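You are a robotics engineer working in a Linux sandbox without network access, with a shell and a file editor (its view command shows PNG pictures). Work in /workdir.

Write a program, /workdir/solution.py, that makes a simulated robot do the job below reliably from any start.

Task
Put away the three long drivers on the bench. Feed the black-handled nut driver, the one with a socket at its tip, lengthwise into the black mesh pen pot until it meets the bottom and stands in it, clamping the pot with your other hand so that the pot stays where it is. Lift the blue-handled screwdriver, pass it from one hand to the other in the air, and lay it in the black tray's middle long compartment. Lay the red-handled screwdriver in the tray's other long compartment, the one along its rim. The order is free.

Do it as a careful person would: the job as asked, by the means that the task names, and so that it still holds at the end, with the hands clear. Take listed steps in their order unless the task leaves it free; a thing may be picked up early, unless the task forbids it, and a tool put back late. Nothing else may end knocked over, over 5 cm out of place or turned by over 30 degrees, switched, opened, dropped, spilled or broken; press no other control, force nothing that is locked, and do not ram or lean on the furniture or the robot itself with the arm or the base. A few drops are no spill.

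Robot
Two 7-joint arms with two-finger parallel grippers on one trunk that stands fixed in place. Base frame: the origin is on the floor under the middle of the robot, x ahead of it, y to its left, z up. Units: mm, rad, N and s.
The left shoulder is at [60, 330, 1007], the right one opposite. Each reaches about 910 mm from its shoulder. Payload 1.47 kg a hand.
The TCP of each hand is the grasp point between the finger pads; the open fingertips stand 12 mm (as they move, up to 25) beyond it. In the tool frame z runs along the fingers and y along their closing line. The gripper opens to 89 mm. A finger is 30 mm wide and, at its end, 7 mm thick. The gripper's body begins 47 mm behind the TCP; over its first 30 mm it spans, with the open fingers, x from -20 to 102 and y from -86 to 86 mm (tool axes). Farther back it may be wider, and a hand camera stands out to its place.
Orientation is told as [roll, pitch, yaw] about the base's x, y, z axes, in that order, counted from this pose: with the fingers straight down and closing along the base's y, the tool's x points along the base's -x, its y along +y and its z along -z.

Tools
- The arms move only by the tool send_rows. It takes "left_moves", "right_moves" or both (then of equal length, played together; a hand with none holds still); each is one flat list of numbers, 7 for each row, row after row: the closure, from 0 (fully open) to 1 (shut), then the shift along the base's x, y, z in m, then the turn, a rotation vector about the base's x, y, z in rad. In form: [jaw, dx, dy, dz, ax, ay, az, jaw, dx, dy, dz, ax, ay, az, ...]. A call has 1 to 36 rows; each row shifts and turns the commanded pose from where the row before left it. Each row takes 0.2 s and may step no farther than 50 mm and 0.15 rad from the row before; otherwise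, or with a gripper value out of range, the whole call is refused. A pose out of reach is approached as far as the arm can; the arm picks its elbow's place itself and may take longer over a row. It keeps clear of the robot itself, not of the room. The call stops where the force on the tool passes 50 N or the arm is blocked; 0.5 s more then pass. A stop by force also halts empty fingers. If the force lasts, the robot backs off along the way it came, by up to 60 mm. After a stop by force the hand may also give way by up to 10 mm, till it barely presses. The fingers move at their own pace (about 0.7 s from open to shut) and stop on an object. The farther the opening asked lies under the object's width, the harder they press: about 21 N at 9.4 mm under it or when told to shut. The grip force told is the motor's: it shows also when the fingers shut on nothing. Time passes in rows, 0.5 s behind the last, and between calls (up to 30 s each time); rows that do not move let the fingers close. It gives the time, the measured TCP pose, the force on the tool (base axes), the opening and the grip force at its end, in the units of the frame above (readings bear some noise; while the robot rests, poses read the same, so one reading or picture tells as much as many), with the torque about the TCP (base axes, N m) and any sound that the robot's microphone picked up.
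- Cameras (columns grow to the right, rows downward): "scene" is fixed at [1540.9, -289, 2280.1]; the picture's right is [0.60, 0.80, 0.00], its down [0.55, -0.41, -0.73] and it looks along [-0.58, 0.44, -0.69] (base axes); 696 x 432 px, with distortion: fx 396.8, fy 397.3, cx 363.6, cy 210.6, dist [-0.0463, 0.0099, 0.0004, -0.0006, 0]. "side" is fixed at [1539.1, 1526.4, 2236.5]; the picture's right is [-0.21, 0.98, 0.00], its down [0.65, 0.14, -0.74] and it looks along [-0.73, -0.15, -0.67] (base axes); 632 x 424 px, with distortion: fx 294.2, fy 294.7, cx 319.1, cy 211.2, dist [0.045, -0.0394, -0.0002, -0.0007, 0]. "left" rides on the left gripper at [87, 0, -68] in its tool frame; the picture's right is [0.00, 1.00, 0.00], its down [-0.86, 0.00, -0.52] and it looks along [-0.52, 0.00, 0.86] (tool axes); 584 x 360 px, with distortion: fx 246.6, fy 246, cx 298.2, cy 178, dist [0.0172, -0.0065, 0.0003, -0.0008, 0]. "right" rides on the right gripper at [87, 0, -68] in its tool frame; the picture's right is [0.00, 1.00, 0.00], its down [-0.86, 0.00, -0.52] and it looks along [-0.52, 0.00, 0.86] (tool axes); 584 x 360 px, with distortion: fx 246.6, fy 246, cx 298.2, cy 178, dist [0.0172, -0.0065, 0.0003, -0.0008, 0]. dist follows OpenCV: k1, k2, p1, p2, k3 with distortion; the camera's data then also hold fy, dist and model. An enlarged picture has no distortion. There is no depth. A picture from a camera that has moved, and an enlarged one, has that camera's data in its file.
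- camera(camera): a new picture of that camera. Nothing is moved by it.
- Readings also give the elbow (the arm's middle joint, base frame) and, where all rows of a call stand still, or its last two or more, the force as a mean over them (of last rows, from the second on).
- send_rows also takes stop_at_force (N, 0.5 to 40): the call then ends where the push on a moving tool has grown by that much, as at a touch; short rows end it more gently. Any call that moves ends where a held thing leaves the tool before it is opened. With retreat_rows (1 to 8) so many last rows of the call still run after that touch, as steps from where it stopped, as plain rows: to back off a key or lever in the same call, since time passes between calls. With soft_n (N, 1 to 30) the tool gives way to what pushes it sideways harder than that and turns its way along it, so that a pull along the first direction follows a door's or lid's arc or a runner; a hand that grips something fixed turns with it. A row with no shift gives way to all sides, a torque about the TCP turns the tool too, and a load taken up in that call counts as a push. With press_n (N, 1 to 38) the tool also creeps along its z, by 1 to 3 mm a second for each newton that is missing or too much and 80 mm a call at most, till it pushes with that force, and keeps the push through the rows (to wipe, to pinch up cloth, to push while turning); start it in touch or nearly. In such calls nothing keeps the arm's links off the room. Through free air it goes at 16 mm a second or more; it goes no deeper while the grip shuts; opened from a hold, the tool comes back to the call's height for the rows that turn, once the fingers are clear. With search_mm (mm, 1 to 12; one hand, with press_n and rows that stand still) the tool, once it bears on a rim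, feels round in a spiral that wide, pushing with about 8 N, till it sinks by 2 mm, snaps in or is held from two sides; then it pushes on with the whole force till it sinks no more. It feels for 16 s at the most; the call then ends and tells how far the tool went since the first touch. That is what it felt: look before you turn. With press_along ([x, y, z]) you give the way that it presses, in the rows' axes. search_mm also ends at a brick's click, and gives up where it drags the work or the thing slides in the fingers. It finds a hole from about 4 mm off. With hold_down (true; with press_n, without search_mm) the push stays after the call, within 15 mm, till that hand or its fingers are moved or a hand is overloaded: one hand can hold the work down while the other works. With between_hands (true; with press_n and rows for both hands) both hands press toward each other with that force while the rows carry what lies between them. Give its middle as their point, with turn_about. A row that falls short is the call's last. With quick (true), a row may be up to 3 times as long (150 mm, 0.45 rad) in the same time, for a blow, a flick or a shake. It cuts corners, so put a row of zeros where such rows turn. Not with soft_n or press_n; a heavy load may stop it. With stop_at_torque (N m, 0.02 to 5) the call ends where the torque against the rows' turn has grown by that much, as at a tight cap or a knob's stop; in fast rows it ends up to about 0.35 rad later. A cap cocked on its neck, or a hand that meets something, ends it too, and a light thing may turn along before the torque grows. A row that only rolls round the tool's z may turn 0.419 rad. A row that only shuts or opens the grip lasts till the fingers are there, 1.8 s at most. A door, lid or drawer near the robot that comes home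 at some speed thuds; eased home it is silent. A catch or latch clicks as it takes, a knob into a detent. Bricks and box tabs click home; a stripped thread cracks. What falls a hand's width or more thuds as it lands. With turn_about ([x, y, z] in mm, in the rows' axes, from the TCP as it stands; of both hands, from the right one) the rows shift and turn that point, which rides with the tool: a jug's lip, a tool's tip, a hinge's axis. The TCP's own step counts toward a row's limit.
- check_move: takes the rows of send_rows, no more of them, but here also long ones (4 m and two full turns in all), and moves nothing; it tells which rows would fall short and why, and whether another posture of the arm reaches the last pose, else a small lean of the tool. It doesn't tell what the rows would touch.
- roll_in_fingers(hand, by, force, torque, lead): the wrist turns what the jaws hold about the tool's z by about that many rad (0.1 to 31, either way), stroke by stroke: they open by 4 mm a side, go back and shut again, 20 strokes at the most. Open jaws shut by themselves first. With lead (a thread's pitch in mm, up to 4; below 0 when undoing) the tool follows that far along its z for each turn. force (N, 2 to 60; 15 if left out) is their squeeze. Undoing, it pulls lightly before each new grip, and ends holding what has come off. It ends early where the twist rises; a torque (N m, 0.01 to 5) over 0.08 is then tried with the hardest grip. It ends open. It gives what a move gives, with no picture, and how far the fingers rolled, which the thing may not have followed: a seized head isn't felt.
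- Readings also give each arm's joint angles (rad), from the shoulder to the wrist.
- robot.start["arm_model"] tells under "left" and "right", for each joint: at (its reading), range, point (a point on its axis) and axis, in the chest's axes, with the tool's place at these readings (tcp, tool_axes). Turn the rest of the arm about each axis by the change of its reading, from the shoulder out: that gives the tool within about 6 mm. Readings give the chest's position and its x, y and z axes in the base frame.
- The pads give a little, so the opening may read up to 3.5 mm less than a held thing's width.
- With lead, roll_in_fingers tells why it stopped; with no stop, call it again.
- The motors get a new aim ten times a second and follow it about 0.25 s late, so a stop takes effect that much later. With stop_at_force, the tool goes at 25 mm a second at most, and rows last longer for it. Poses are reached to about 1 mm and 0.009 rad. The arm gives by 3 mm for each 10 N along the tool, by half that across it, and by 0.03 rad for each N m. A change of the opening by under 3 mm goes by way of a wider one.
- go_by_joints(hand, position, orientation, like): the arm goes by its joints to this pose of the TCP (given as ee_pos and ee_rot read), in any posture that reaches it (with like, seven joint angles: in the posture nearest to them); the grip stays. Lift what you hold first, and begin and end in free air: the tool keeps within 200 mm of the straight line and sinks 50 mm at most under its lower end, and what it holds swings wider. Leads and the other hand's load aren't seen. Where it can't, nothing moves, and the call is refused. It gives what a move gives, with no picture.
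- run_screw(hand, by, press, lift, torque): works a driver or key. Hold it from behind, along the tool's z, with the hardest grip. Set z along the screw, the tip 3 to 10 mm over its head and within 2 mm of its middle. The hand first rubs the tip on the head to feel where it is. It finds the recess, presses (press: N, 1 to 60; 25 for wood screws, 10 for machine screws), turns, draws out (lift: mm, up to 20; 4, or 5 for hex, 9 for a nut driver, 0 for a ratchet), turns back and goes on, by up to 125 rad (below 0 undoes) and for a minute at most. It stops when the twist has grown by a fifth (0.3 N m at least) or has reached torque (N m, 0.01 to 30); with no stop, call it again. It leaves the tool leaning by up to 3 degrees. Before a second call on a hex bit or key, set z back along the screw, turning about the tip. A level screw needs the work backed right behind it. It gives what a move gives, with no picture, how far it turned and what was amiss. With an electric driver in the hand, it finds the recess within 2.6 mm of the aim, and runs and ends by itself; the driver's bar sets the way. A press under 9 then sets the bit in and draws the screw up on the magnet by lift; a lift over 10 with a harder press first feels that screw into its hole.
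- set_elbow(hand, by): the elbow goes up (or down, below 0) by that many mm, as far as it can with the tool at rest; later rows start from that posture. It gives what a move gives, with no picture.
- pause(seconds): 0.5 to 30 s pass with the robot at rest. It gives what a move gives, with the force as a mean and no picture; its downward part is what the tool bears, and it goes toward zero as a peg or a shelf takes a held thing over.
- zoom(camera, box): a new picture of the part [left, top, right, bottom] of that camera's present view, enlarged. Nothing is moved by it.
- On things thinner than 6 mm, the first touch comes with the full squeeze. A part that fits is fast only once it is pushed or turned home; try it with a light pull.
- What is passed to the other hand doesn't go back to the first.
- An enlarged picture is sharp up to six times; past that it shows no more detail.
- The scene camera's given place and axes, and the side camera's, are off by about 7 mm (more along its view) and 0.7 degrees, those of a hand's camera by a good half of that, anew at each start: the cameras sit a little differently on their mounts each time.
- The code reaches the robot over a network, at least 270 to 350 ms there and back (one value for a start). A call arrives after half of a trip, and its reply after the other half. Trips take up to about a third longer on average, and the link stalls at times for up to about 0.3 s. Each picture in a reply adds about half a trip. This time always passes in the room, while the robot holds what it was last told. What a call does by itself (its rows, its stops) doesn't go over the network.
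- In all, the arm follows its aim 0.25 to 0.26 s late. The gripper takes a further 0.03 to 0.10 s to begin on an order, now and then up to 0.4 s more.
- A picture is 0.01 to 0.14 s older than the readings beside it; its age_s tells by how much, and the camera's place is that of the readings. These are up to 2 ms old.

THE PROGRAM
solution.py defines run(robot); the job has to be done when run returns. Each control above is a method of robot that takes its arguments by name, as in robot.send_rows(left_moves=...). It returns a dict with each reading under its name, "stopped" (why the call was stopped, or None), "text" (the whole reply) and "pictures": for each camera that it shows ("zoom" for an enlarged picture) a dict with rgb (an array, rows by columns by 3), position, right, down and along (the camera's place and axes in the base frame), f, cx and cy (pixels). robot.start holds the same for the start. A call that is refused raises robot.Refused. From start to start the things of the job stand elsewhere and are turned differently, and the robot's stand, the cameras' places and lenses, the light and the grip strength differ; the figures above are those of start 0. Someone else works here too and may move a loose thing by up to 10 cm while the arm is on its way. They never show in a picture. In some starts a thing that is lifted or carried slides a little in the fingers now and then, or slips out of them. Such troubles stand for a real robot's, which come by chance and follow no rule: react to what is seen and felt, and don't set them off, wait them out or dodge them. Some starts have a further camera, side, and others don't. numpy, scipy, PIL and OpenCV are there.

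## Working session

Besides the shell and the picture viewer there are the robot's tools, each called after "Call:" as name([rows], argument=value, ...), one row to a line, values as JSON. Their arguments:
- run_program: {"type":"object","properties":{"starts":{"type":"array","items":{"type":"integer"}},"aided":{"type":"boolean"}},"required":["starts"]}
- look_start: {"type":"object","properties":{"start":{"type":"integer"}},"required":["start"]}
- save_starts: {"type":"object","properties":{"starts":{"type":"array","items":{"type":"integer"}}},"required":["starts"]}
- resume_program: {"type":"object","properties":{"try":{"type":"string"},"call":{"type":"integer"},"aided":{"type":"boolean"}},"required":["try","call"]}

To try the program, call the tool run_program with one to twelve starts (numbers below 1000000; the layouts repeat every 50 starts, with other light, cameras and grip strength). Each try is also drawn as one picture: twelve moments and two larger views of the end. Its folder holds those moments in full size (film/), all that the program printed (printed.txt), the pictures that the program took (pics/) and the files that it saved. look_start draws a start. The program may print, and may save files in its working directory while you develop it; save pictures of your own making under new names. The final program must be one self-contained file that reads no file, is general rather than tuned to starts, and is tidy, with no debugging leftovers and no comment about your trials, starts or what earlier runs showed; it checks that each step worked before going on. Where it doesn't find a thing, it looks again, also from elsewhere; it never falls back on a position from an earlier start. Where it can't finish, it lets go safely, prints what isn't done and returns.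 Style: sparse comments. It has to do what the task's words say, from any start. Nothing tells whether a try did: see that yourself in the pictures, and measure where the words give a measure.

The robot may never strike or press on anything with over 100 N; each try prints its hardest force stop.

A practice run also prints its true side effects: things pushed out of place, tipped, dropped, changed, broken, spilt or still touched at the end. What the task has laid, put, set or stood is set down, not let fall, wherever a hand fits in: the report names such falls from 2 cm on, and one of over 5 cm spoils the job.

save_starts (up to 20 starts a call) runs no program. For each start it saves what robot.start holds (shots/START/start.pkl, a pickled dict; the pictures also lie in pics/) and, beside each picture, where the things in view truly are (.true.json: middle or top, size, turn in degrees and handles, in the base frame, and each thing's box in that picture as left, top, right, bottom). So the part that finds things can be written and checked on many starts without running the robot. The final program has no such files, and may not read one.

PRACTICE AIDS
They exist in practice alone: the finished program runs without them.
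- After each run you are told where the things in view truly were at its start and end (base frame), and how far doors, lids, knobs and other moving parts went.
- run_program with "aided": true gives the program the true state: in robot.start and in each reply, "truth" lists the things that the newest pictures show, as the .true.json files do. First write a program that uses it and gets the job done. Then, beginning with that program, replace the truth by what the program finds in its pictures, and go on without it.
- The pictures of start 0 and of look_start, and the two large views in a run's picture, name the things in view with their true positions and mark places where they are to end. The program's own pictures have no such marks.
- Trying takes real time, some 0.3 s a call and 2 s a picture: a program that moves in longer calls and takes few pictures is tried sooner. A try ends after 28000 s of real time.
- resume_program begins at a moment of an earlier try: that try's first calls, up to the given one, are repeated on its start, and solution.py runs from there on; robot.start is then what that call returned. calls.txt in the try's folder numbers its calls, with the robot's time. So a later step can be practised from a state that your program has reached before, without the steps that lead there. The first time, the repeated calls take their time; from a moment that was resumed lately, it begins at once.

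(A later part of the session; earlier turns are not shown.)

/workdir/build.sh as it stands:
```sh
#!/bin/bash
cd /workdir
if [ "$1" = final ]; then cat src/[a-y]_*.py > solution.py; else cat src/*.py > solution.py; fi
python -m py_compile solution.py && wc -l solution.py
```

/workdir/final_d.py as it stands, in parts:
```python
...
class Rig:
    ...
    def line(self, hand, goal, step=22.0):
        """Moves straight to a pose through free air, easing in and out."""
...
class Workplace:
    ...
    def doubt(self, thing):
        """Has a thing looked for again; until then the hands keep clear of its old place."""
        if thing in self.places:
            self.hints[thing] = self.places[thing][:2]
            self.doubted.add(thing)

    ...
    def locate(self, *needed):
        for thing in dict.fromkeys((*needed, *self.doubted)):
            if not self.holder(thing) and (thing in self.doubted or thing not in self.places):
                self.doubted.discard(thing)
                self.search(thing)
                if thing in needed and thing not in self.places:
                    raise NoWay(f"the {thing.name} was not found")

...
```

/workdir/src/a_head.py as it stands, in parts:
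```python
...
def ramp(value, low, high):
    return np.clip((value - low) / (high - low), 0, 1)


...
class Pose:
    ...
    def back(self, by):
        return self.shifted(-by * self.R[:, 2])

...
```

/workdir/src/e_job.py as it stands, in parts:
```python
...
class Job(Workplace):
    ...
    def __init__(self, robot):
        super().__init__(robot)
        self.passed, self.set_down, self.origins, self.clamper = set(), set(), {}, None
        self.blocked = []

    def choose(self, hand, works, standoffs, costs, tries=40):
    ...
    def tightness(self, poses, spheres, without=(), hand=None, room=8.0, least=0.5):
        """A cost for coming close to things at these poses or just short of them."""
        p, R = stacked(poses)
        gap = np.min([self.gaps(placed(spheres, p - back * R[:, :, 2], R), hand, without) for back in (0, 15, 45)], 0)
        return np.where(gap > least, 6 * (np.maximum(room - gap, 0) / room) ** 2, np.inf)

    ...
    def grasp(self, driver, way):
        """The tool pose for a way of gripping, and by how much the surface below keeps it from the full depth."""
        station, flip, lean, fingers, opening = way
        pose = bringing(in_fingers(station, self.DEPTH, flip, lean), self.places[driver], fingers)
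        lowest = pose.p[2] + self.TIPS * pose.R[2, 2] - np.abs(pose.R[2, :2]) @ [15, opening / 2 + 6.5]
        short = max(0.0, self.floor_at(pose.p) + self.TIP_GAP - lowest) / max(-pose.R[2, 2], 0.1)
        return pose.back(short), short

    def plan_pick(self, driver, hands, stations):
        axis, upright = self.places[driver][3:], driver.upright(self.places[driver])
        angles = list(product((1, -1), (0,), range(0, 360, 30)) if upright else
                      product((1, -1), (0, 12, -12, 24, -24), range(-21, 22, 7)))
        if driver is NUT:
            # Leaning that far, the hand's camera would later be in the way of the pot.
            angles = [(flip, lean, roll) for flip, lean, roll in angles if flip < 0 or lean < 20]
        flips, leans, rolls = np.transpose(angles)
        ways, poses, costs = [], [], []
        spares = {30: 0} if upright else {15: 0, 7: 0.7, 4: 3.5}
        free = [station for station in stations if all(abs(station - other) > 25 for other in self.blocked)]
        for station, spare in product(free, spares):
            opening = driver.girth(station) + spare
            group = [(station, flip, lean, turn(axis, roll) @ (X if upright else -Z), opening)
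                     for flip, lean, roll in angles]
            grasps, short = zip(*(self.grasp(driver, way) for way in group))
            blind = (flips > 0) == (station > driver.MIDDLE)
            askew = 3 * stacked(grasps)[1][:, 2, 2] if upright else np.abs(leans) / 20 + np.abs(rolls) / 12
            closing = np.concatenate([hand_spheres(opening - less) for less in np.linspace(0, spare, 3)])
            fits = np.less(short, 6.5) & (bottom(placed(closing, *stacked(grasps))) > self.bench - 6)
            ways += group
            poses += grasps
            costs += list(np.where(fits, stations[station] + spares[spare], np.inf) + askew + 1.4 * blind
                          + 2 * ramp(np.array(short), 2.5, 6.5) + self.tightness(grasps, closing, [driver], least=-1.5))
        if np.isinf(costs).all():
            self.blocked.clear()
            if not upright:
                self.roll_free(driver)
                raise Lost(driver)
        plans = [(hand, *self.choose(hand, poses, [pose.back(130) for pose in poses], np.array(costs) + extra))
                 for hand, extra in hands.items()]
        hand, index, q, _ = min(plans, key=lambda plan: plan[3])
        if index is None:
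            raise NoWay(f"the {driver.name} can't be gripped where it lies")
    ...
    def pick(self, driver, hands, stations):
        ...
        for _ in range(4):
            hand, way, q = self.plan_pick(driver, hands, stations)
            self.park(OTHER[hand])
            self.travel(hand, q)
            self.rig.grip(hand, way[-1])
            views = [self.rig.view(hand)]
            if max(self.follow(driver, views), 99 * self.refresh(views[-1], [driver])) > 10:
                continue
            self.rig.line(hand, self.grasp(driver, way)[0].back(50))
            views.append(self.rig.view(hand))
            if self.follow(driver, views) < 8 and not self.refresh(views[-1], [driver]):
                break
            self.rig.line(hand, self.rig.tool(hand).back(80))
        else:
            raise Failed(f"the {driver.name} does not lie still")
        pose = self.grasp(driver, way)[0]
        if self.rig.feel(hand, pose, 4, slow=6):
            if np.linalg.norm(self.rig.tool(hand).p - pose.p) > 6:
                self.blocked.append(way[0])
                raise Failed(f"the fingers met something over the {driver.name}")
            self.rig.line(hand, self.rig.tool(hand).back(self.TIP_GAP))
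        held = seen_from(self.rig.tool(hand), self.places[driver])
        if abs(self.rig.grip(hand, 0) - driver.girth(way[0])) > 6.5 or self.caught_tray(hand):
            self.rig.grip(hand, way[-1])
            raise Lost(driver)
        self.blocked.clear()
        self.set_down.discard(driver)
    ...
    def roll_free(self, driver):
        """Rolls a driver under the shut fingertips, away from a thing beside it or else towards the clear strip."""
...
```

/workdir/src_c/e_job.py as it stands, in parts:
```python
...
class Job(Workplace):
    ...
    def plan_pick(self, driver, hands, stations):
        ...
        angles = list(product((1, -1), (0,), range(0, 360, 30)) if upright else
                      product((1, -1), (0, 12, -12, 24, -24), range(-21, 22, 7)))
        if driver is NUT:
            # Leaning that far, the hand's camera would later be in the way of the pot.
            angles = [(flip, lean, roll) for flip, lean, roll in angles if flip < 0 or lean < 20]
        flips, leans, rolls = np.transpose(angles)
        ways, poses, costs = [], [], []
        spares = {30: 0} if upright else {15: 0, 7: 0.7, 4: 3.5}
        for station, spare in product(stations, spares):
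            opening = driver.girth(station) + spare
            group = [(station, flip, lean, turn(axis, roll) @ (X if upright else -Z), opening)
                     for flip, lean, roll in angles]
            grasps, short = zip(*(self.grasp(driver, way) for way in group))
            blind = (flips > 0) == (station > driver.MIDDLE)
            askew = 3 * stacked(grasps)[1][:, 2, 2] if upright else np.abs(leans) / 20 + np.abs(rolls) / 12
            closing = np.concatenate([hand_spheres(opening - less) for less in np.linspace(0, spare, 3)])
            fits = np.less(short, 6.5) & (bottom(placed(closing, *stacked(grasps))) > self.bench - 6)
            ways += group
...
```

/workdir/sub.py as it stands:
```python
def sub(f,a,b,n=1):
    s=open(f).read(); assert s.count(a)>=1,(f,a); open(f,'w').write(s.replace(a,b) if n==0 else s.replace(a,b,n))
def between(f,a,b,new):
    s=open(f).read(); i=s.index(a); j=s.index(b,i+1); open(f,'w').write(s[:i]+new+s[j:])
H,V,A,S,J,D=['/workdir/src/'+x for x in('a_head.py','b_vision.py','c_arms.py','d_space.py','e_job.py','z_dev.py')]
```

View /workdir/v/m.png

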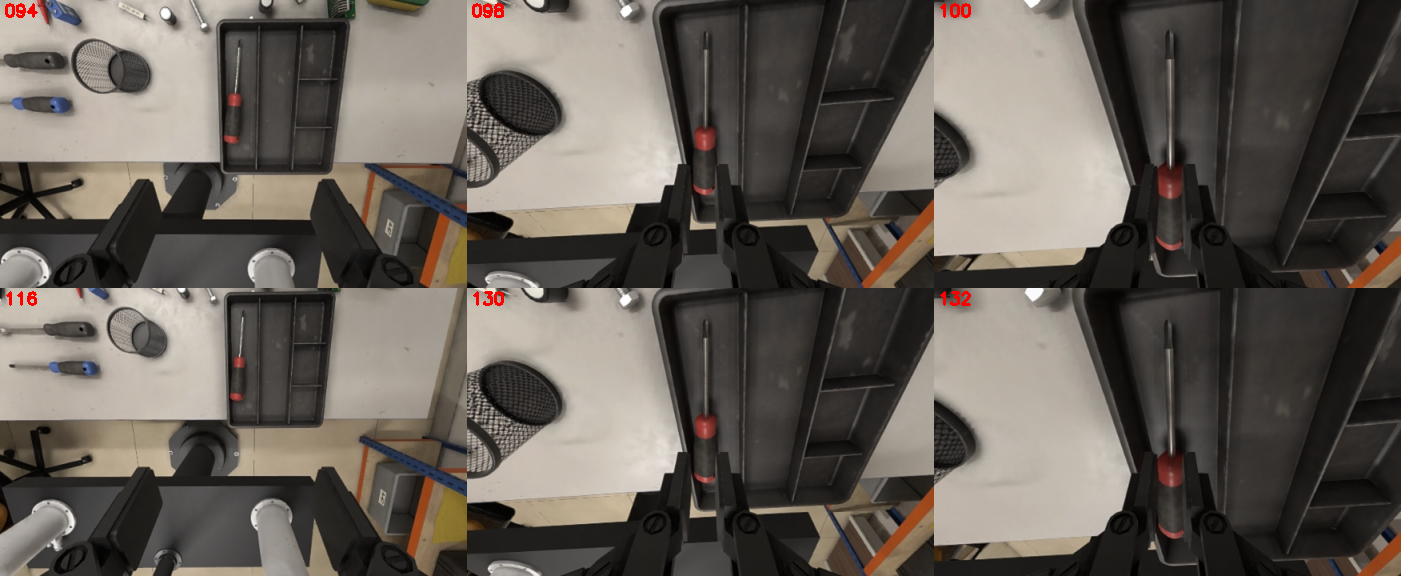

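```bash
cd /workdir && python - <<'E'
from sub import *
sub(J,'''        self.blocked = []
''','''        self.misses = []
''')
sub(J,'''        free = [station for station in stations if all(abs(station - other) > 25 for other in self.blocked)]
        for station, spare in product(free, spares):
''','''        for station, spare in product(stations, spares):
''')
sub(J,'''    def plan_pick(self''','''    def misgivings(self, station, flips):
        """A cost for gripping as in tries that have just failed, infinite after three or after a blocked one."""
        cost = sum(weight * (flips * flip >= 0) for other, flip, weight in self.misses if abs(station - other) < 25)
        return np.where(cost > 2.5, np.inf, cost)

    def plan_pick(self''')
sub(J,'''            costs += list(np.where(fits, stations[station] + spares[spare], np.inf) + askew + 1.4 * blind
                          + 2 * ramp(np.array(short), 2.5, 6.5) + self.tightness(grasps, closing, [driver], least=-1.5))
''','''            costs += list(np.where(fits, stations[station] + spares[spare], np.inf) + askew + 1.4 * blind
                          + 2 * ramp(np.array(short), 2.5, 6.5) + self.misgivings(station, flips)
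                          + self.tightness(grasps, closing, [driver], least=-1.5))
''')
sub(J,'self.blocked.clear()','self.misses.clear()',0)
sub(J,'self.blocked.append(way[0])','self.misses.append((way[0], 0, np.inf))')
sub(J,'(way[0], 0, np.inf)','(way[0], 0, 3.0)')
sub(J,'''            self.rig.line(hand, self.grasp(driver, way)[0].back(50))
''','''            self.misses.append((way[0], way[1], 0.9))
            self.rig.line(hand, self.grasp(driver, way)[0].back(50))
''')
sub(D,'''    j.doubt(d); print('staged\'''','''    for _ in range(2 * (_SCENE == 'wall')):
        j.doubt(d); j.locate(d); print('before roll', j.places[d]); j.roll_free(d)
    j.doubt(d); j.locate(d); print('now', j.places[d])
    j.doubt(d); print('staged\'''')
E
./build.sh; grep -n "misses" src/e_job.py
```

```text
1753 solution.py
33:        self.misses = []
97:        cost = sum(weight * (flips * flip >= 0) for other, flip, weight in self.misses if abs(station - other) < 25)
125:            self.misses.clear()
146:            self.misses.append((way[0], way[1], 0.9))
157:                self.misses.append((way[0], 0, 3.0))
164:        self.misses.clear()
523:        self.misses.clear()
```

Call:
run_program(starts=[3,4,2], aided=true)

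```text
start 3: the program ran to its end; ended at 175 s after 75 calls; force stops 0; side effects: none; picture: runs/043_start3/film.png
truly, at the start (base frame, mm): pen pot middle [528.0, -32.0, 799.0], turned 29.0 degrees; nut driver middle [580.0, 220.0, 765.0], turned 90.0 degrees; instrument stand middle [74.0, 2170.0, 1025.0], turned 0.0 degrees; flat screwdriver middle [401.0, 423.0, 765.0], turned -81.0 degrees; tool tray top [500.0, -316.0, 754.0], turned 0.0 degrees; cross screwdriver middle [400.0, -69.0, 765.0], turned -106.0 degrees; tool tray top [500.0, -243.0, 754.0], turned 0.0 degrees; tool tray middle [500.0, -320.0, 767.0], turned 0.0 degrees; bolt middle [650.0, -240.0, 759.0], turned 96.0 degrees; wide capacitor middle [680.0, -290.0, 763.0], turned -10.0 degrees; bolt middle [665.0, -165.0, 759.0], turned 25.0 degrees; tall capacitor middle [658.0, -110.0, 765.0], turned -90.0 degrees; worn eraser middle [699.0, -350.0, 755.0], turned 40.0 degrees; spare rectifier board middle [700.0, -428.0, 770.0], turned 12.0 degrees
truly, at the end (base frame, mm): pen pot middle [528.0, -32.0, 799.0], turned 29.0 degrees; nut driver middle [580.0, 220.0, 765.0], turned 90.0 degrees; instrument stand middle [74.0, 2170.0, 1025.0], turned 0.0 degrees; flat screwdriver middle [401.0, 423.0, 765.0], turned -81.0 degrees; tool tray top [500.0, -317.0, 754.0], turned 0.0 degrees; cross screwdriver middle [497.0, -239.0, 769.0], turned 177.0 degrees; tool tray top [500.0, -244.0, 754.0], turned 0.0 degrees; tool tray middle [500.0, -321.0, 767.0], turned 0.0 degrees; bolt middle [651.0, -240.0, 759.0], turned 96.0 degrees; aa battery middle [661.0, 384.0, 757.0], turned 40.0 degrees; wide capacitor middle [680.0, -290.0, 763.0], turned -10.0 degrees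; spare rectifier board middle [700.0, -428.0, 770.0], turned 12.0 degrees; worn eraser middle [699.0, -350.0, 755.0], turned 40.0 degrees
before roll [ 473.98 -179.61  764.01   -0.96    0.26   -0.06]
before roll [ 474.33 -177.87  764.01   -0.97    0.24   -0.06]
now [ 478.03 -160.27  764.07   -0.98    0.2    -0.06]
staged wall 49
done

start 4: the program ran to its end; ended at 193 s after 78 calls; force stops 0; side effects: none; picture: runs/043_start4/film.png
truly, at the start (base frame, mm): pen pot middle [521.0, -28.0, 799.0], turned 71.0 degrees; nut driver middle [580.0, 220.0, 765.0], turned 90.0 degrees; instrument stand middle [74.0, 2170.0, 1025.0], turned 0.0 degrees; flat screwdriver middle [445.0, 360.0, 765.0], turned -155.0 degrees; tool tray top [500.0, -316.0, 754.0], turned 0.0 degrees; cross screwdriver middle [398.0, 99.0, 765.0], turned 81.0 degrees; tool tray top [500.0, -243.0, 754.0], turned 0.0 degrees; tool tray middle [500.0, -320.0, 767.0], turned 0.0 degrees; bolt middle [650.0, -240.0, 759.0], turned 96.0 degrees; wide capacitor middle [680.0, -290.0, 763.0], turned -10.0 degrees; bolt middle [665.0, -165.0, 759.0], turned 25.0 degrees; tall capacitor middle [658.0, -110.0, 765.0], turned -90.0 degrees; block battery middle [660.0, 75.0, 774.0], turned 30.0 degrees; worn eraser middle [699.0, -350.0, 755.0], turned 40.0 degrees; spare rectifier board middle [700.0, -428.0, 770.0], turned 12.0 degrees
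truly, at the end (base frame, mm): pen pot middle [521.0, -28.0, 799.0], turned 71.0 degrees; nut driver middle [580.0, 220.0, 765.0], turned 90.0 degrees; instrument stand middle [74.0, 2170.0, 1025.0], turned 0.0 degrees; flat screwdriver middle [445.0, 360.0, 765.0], turned -155.0 degrees; tool tray top [500.0, -316.0, 754.0], turned 0.0 degrees; cross screwdriver middle [499.0, -239.0, 770.0], turned 3.0 degrees; tool tray top [500.0, -243.0, 754.0], turned 0.0 degrees; tool tray middle [500.0, -320.0, 767.0], turned 0.0 degrees; bolt middle [650.0, -240.0, 759.0], turned 96.0 degrees; aa battery middle [661.0, 384.0, 757.0], turned 40.0 degrees; wide capacitor middle [680.0, -290.0, 763.0], turned -10.0 degrees; spare rectifier board middle [700.0, -428.0, 770.0], turned 12.0 degrees; worn eraser middle [699.0, -350.0, 755.0], turned 40.0 degrees
truly, parts that move: green multimeter dial turns from -90 (shut) to 90 (open) degrees: -90 at the start, -90 to -90 on the way, -90 at the end
before roll [ 422.81 -178.47  764.05    0.94    0.33   -0.06]
before roll [ 422.42 -175.64  764.03    0.96    0.27   -0.06]
now [ 419.35 -163.4   764.05    0.98    0.21   -0.06]
staged wall 52
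done

start 2: the program ran to its end; ended at 253 s after 106 calls; force stops 0; side effects: none; picture: runs/043_start2/film.png
truly, at the start (base frame, mm): pen pot middle [555.0, -4.0, 799.0], turned 170.0 degrees; nut driver middle [563.0, 199.0, 765.0], turned -91.0 degrees; instrument stand middle [124.0, 2170.0, 1025.0], turned 0.0 degrees; flat screwdriver middle [547.0, 448.0, 765.0], turned 109.0 degrees; tool tray top [550.0, -316.0, 754.0], turned 0.0 degrees; cross screwdriver middle [480.0, 100.0, 765.0], turned 90.0 degrees; tool tray top [550.0, -243.0, 754.0], turned 0.0 degrees; tool tray middle [550.0, -320.0, 767.0], turned 0.0 degrees; bolt middle [700.0, -240.0, 759.0], turned 96.0 degrees
truly, at the end (base frame, mm): pen pot middle [555.0, -4.0, 799.0], turned 170.0 degrees; nut driver middle [563.0, 199.0, 765.0], turned -91.0 degrees; instrument stand middle [124.0, 2170.0, 1025.0], turned 0.0 degrees; flat screwdriver middle [547.0, 448.0, 765.0], turned 109.0 degrees; tool tray top [549.0, -316.0, 754.0], turned 0.0 degrees; cross screwdriver middle [549.0, -243.0, 762.0], turned 0.0 degrees; tool tray top [549.0, -243.0, 754.0], turned 0.0 degrees; tool tray middle [549.0, -320.0, 767.0], turned 0.0 degrees; bolt middle [700.0, -240.0, 759.0], turned 96.0 degrees; wide capacitor middle [730.0, -290.0, 763.0], turned -10.0 degrees; worn eraser middle [749.0, -350.0, 755.0], turned 40.0 degrees; spare rectifier board middle [750.0, -428.0, 770.0], turned 12.0 degrees; bolt middle [715.0, -165.0, 759.0], turned 25.0 degrees; tall capacitor middle [708.0, -110.0, 765.0], turned -90.0 degrees; sponge middle [760.0, -530.0, 766.0]; slim capacitor middle [785.0, -140.0, 762.0], turned -50.0 degrees
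truly, parts that move: green multimeter dial turns from -90 (shut) to 90 (open) degrees: -90 at the start, -90 to -90 on the way, -90 at the end
stage the red screwdriver has slipped out of the right hand
before roll [ 497.89 -172.98  763.31    0.97    0.24   -0.06]
before roll [ 492.68 -151.52  763.29    0.97    0.23   -0.06]
now [ 487.24 -123.96  763.34    0.99    0.13   -0.06]
staged wall 69
Setback: the tray is not where it was.
done
```

```bash
cd /workdir && for s in 3 4 2; do echo == $s; grep -A8 '> roll_free' runs/043_start$s/trace.txt | grep -E "send" | cut -c1-88; done; grep -B8 "^! lay" runs/043_start2/trace.txt | tail -9 | cut -c1-140
```

```text
== 3
  33 send right t83 [ 465.4 -181.8  933.9] w 88.8 0.0 F [-0.2, -0.9, 0.5] g 22.0 q [ 0.3
  34 send right t86 [ 465.1 -181.5  828.2] w 88.8 0.0 F [-0.1, 0.0, 0.8] g 22.0 q [ 0.3 
  35 send right t89 [ 465.1 -180.4  802.8] w 88.8 0.0 F [-0.1, -0.7, 0.2] g 22.0 q [ 0.3
  36 send right t94 [ 471.9 -155.4  807.3] w 88.8 0.0 F [-2.1, 0.0, 3.2] g 21.5 q [ 0.3 
  37 send right t97 [ 473.  -155.   936.3] w 88.8 0.0 F [1.0, 0.7, 0.4] g 22.3 q [ 0.3 -
  38 send right t99 [ 473.  -155.   936.3] w 88.8 88.5 F [-0.6, -0.1, 0.2] g 0.1 q [ 0.3
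  42 send right t107 [ 465.5 -180.   933.7] w 88.8 0.2 F [-0.8, -0.1, 0.2] g 23.1 q [ 0.
  43 send right t110 [ 465.6 -179.8  828.1] w 88.8 0.2 F [0.3, 0.5, 0.1] g 23.0 q [ 0.3 
  44 send right t114 [ 465.3 -180.1  802.7] w 88.8 0.2 F [-0.8, -0.3, 0.4] g 22.7 q [ 0.
  45 send right t118 [ 471.6 -151.8  807.6] w 88.8 0.2 F [-1.9, -0.1, 3.6] g 22.8 q [ 0.
  46 send right t121 [ 473.3 -152.5  936.7] w 88.8 0.2 F [-0.8, 0.0, 0.1] g 22.2 q [ 0.3
  47 send right t124 [ 473.3 -152.5  936.6] w 88.8 88.9 F [0.0, 0.4, -0.2] g 0.0 q [ 0.3
== 4
  36 send right t100 [ 431.5 -179.9  933.6] w 88.8 0.0 F [-0.7, 0.2, 0.6] g 22.9 q [ 0.3
  37 send right t103 [ 431.5 -180.1  827.8] w 88.8 0.0 F [-0.5, -0.3, -0.4] g 22.9 q [0.
  38 send right t106 [ 431.6 -178.6  802.5] w 88.8 0.0 F [-0.3, 0.3, 0.7] g 22.7 q [ 0.3
  39 send right t110 [ 422.  -153.8  801.9] w 88.8 0.0 F [0.4, -0.5, 0.2] g 23.0 q [ 0.3
  40 send right t114 [ 423.  -153.6  931.5] w 88.8 0.0 F [0.2, 0.1, -0.1] g 22.6 q [ 0.3
  41 send right t116 [ 423.  -153.5  931.3] w 88.8 89.0 F [-0.2, 0.3, 0.5] g 0.0 q [ 0.3
  45 send right t124 [ 431.3 -177.4  933.2] w 88.8 0.1 F [-0.3, -0.3, 0.9] g 22.6 q [ 0.
  46 send right t127 [ 432.  -177.8  828.9] w 88.8 0.1 F [-0.2, 0.2, 0.0] g 22.3 q [ 0.3
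  47 send right t130 [ 430.7 -176.8  802.8] w 88.8 0.1 F [0.1, -0.9, 1.2] g 22.9 q [ 0.3
  48 send right t135 [ 424.3 -151.1  807.4] w 88.8 0.1 F [1.8, 0.2, 3.8] g 22.9 q [ 0.3 
  49 send right t138 [ 422.8 -152.7  936.2] w 88.8 0.1 F [0.7, 0.5, 1.2] g 22.8 q [ 0.3 
  50 send right t140 [ 422.7 -152.7  936. ] w 88.8 88.7 F [0.0, -0.9, 0.5] g 0.1 q [ 0.3
== 2
  53 send right t136 [ 507.8 -180.5  932.8] w 88.9 0.2 F [-0.3, 0.2, -0.1] g 23.1 q [ 0.
  54 send right t139 [ 508.1 -182.1  827.5] w 88.9 0.2 F [0.1, 0.0, 0.1] g 22.6 q [ 0.2 
  55 send right t142 [ 507.5 -179.3  802.9] w 88.9 0.2 F [-0.1, 1.4, 0.6] g 22.7 q [ 0.2
  56 send right t148 [ 497.6 -139.7  806.7] w 88.9 0.2 F [1.1, 1.0, 2.4] g 23.1 q [ 0.3 
  57 send right t151 [ 496.3 -140.5  936.1] w 88.9 0.2 F [-0.3, 0.7, 0.1] g 22.5 q [ 0.3
  58 send right t154 [ 496.2 -140.4  935.8] w 88.9 89.0 F [0.2, -0.3, -0.1] g 0.0 q [ 0.
  62 send right t162 [ 502.2 -159.7  933.2] w 88.9 0.2 F [-0.1, -0.3, -0.1] g 22.8 q [ 0
  63 send right t165 [ 503.2 -159.   826.3] w 88.9 0.2 F [-0.2, 0.1, -0.3] g 22.7 q [ 0.
  64 send right t168 [ 503.4 -159.7  805.2] w 88.9 0.2 F [0.0, -0.1, 0.9] g 22.8 q [ 0.3
  65 send right t174 [ 495.4 -120.7  804.5] w 88.9 0.2 F [0.5, 0.0, -0.5] g 22.2 q [ 0.3
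  66 send right t177 [ 496.  -120.3  934.9] w 88.9 0.2 F [0.0, 0.0, -0.2] g 22.2 q [ 0.3
  67 send right t180 [ 496.1 -120.2  934.8] w 88.9 88.7 F [0.6, 0.4, 0.7] g 0.0 q [ 0.3 
> lay(right)
= plan_lay(right) -> [[1,0,0,0],[0.15 0.01 0.05 2.19 0.02 1.01 0.19]]  cpu0.1
  84 go_b right t211 [ 488.7 -240.3  910.4] w 88.9 34.0 F [0.2, -0.6, -0.9] g 27.8 q [0.2 0.  0.  2.2 0.  1.  0.2] 
  85 camera right
= check_load(right,[View]) -> 1.13 [19.67 -0.   11.38  1.    0.   -0.01] cpu0.1
= plan_lay(right,[1]) -> [[1,0,0,0],[ 0.15 -0.01  0.05  2.21  0.02  1.01  0.19]]  cpu0.1
  86 send right t215 [ 481.9 -240.9  829.1] w 88.9 34.0 F [0.4, -0.7, -1.0] g 28.1 q [0.2 0.1 0.  2.3 0.  0.8 0.2] 
  87 camera right
! lay(right) Lost('the tray is not where it was')
```

```bash
cd /workdir && ls && cat build.sh && wc -l src/*.py && cat src/z_dev.py
```

```text
__pycache__
b1.txt
ba.pkl
ba.py
ba2.py
base.py
body.txt
build.sh
cam.py
dev.py
e1.py
e10.py
e11.py
e12.py
e2.py
e3.py
e4.py
e5.py
e6.py
e7.py
e8.py
e9.py
final_a.py
final_b.py
final_c.py
final_d.py
fing.py
fing2.py
follows.pkl
holds.pkl
holds.py
inpot.pkl
kin.py
lines.npy
meas.py
meas2.py
mont.py
pics
resume.py
ridges.pkl
runs
shots
solution.py
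src
src_018
src_c
start0
sub.py
t_1095.py
t_align.py
t_col.py
t_dry.py
t_end.py
t_feed.py
t_find.py
t_hold.py
t_hold2.py
t_inpot.py
t_intray.py
t_land.py
t_laypot.py
t_lift.py
t_lift2.py
t_load.py
t_m.py
t_moves.py
t_mv.py
t_pass.py
t_path.py
t_plan.py
t_plan2.py
t_prof.py
t_q.py
t_q2.py
t_refresh.py
t_repick.py
t_replan.py
t_res1054.py
t_ridge.py
t_ridge2.py
t_sag.py
t_shape.py
t_show.py
t_slip.py
t_survey.py
t_tray.py
t_x.py
tab.py
tr.sh
v
x_collect.py
#!/bin/bash
cd /workdir
if [ "$1" = final ]; then cat src/[a-y]_*.py > solution.py; else cat src/*.py > solution.py; fi
python -m py_compile solution.py && wc -l solution.py
   95 src/a_head.py
  533 src/b_vision.py
  187 src/c_arms.py
  270 src/d_space.py
  564 src/e_job.py
  104 src/z_dev.py
 1753 total


# ---- DEV ONLY
import pickle as _pk, time as _t, traceback as _tb, functools as _ft
_LOG, _TXT = [], []
_DROPS, _CHANCE = 0, dict(lay=0.3, hand_over=0.08, feed=0.12)
def _say(*a):
    _TXT.append(' '.join(str(x) for x in a))
np.set_printoptions(precision=2, suppress=True, linewidth=200)
class _Spy:
    def __init__(s, robot):
        s.robot, s.start, s.Refused, s.n = robot, robot.start, robot.Refused, 0
        _LOG.append(('start', {}, robot.start, None))
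        s.dropped, s.rng = [], np.random.default_rng(int(robot.start['pictures']['left']['rgb'].sum()) + 1)
    def __getattr__(s, name):
        def call(**k):
            try: r = getattr(s.robot, name)(**k)
            except s.robot.Refused as e:
                s.n += 1; _LOG.append(('pad', {}, _JOB[0].rig.now, _LOG[-1][3])); _say(f'  {s.n} REFUSED', name, e); raise
            s.n += 1
            j = _JOB[0]
            if _DROPS and name in ('send_rows', 'go_by_joints') and j.loads and len(s.dropped) < _DROPS and _STACK[-1] in _CHANCE:
                (h, (d, x)), = j.loads.items()
                low = carried(Pose(r[h + '_ee_pos'], Rotation.from_euler('xyz', r[h + '_ee_rot']).as_matrix() @ FINGERS_DOWN), x)
                if r[h + '_grip_force'] > 5 and low[2] > 800 and r[OTHER[h] + '_width'] > 40 and s.rng.random() < _CHANCE[_STACK[-1]]:
                    s.robot.send_rows(**{h + '_moves': [0.4, 0, 0, 0, 0, 0, 0] * 3})
                    r = s.robot.send_rows(**{h + '_moves': [1, 0, 0, 0, 0, 0, 0] * 5})
                    s.dropped.append(d); print('FORCED', _STACK[-1], np.round(low[:3]))
            _LOG.append((name, k, r, dict(loads={h: (d.name, x.copy()) for h, (d, x) in j.loads.items()}, places={t.name: x.copy() for t, x in j.places.items()}, where=list(_STACK), jaw=dict(j.rig.jaw), bench=j.bench, offs={h: c.offset.copy() for h, c in j.rig.cameras.items()})))
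            if name in ('camera', 'zoom'): _say(f'  {s.n} camera', k['camera'])
            elif name == 'check_move': _say(f'  {s.n} check', r['text'][:300])
            else:
                h = k.get('hand') or ('left' if 'left_moves' in k else 'right')
                _say(f"  {s.n} {name[:4]} {h} t{r['time']:.0f}", np.round(r[h + '_ee_pos'], 1), 'w', r['left_width'], r['right_width'], 'F', r[h + '_contact_force'], 'g', r[h + '_grip_force'], 'q', np.round(r[h + '_joint angles'], 1), (r['stopped'] or '')[:90])
            return r
        return call
_JOB, _STACK = [None], []
def _short(x):
    if isinstance(x, Thing): return x.name
    if isinstance(x, (list, tuple)): return '[' + ','.join(_short(y) for y in x[:6]) + ']'
    if isinstance(x, (View, Pose)): return type(x).__name__
    if isinstance(x, float): return f'{x:.2f}'
    return str(x)
def _trace(cls, name, enter=False):
    f = getattr(cls, name, None)
    if f is None: return
    @_ft.wraps(f)
    def g(self, *a, **k):
        tag = name + '(' + ','.join(_short(x) for x in a) + ')'
        if enter: _say('>', tag)
        _STACK.append(name); t0 = _t.process_time()
        try: r = f(self, *a, **k)
        except Failed as e:
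            _say('!', tag, repr(e)); raise
        finally: _STACK.pop()
        extra = ''
        if name == 'check_load' and a[0] in self.loads: extra = self.loads[a[0]][1]
        if name in ('follow', 'identify'): extra = self.places.get(a[0])
        if not enter: _say('=', tag, '->', _short(r), extra, f'cpu{_t.process_time() - t0:.1f}')
        return r
    setattr(cls, name, g)
for _n in 'survey search stow pick hand_over lay stand clamp feed withdraw put_back inspect roll_free'.split(): _trace(Job, _n, True)
for _n in 'identify refresh follow check_load plan_pick plan_lay in_place'.split(): _trace(Job, _n)
_SCENE = 'wall'
def _stage(j):
    j.survey(); j.locate(TRAY, POT, *DRIVERS); tr = j.places[TRAY]; rng = j.rig.robot.rng
    if _SCENE == 'wall':
        d, hand, push = CROSS, 'right', -Y
        flip = rng.choice([1, -1]); pot = j.places[POT]
        x = tr[0] + (rng.uniform(-30, 10) if flip < 0 else rng.uniform(-90, -50))
        goal = d.lying(np.array([x, tr[1] + 120 + 45, j.bench]), unit(flip * X - 0.24 * Y))
    else:
        d, hand, push = NUT, 'left', X
        goal = d.lying(np.array([tr[0] + 95, tr[1] + 320 + 121 + 19 + rng.uniform(-30, 8), j.bench]), Y)
    for _ in range(8):
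        try:
            j.locate(d)
            if not j.holder(d): j.pick(d, {hand: 0}, {j.NECK: 0, j.BARREL: 3})
            j.origins[d] = goal; j.put_back(hand); del j.origins[d]
            break
        except Failed as e:
            print('stage', e); j.withdraw(); j.doubt(d)
    wall = tr[1] + 120
    for s, a, b in ((55, 86, 37),) if _SCENE == 'wall' else ((70, -34, 6),):
        p = d.point(goal, s); p[2] = j.bench + 1.5 + fingertip(0)
        pose, end = (Pose([p[0], wall + v, p[2]] if _SCENE == 'wall' else p + v * X, pointing(-Z, X if _SCENE == 'wall' else Y)) for v in (a, b))
        if j.gaps(placed(hand_spheres(0), pose.p, pose.R), without=[d]) < 2: print('stage: no room'); continue
        j.go_to_one(hand, [pose.back(130)]); j.rig.grip(hand, 0); j.rig.line(hand, pose.back(45)); j.rig.feel(hand, pose, 3)
        j.rig.feel(hand, end, 1.5, slow=30)
        j.rig.line(hand, j.rig.tool(hand).shifted(-3 * push)); j.rig.line(hand, j.rig.tool(hand).back(130))
    for _ in range(2 * (_SCENE == 'wall')):
        j.doubt(d); j.locate(d); print('before roll', j.places[d]); j.roll_free(d)
    j.doubt(d); j.locate(d); print('now', j.places[d])
    j.doubt(d); print('staged', _SCENE, j.rig.robot.n); _say('STAGED')
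    print('done' if j.put_away(d) else 'FAILED')
def run(robot):
    spy = _Spy(robot)
    job = _JOB[0] = Job(spy)
    try: _stage(job) if _SCENE else job.run()
    except Exception as e:
        _say(_tb.format_exc()); print('EXC', repr(e)[:200])
    finally:
        open('trace.txt', 'w').write('\n'.join(_TXT) + '\n')
        _pk.dump(_LOG, open('log.pkl', 'wb'))
```

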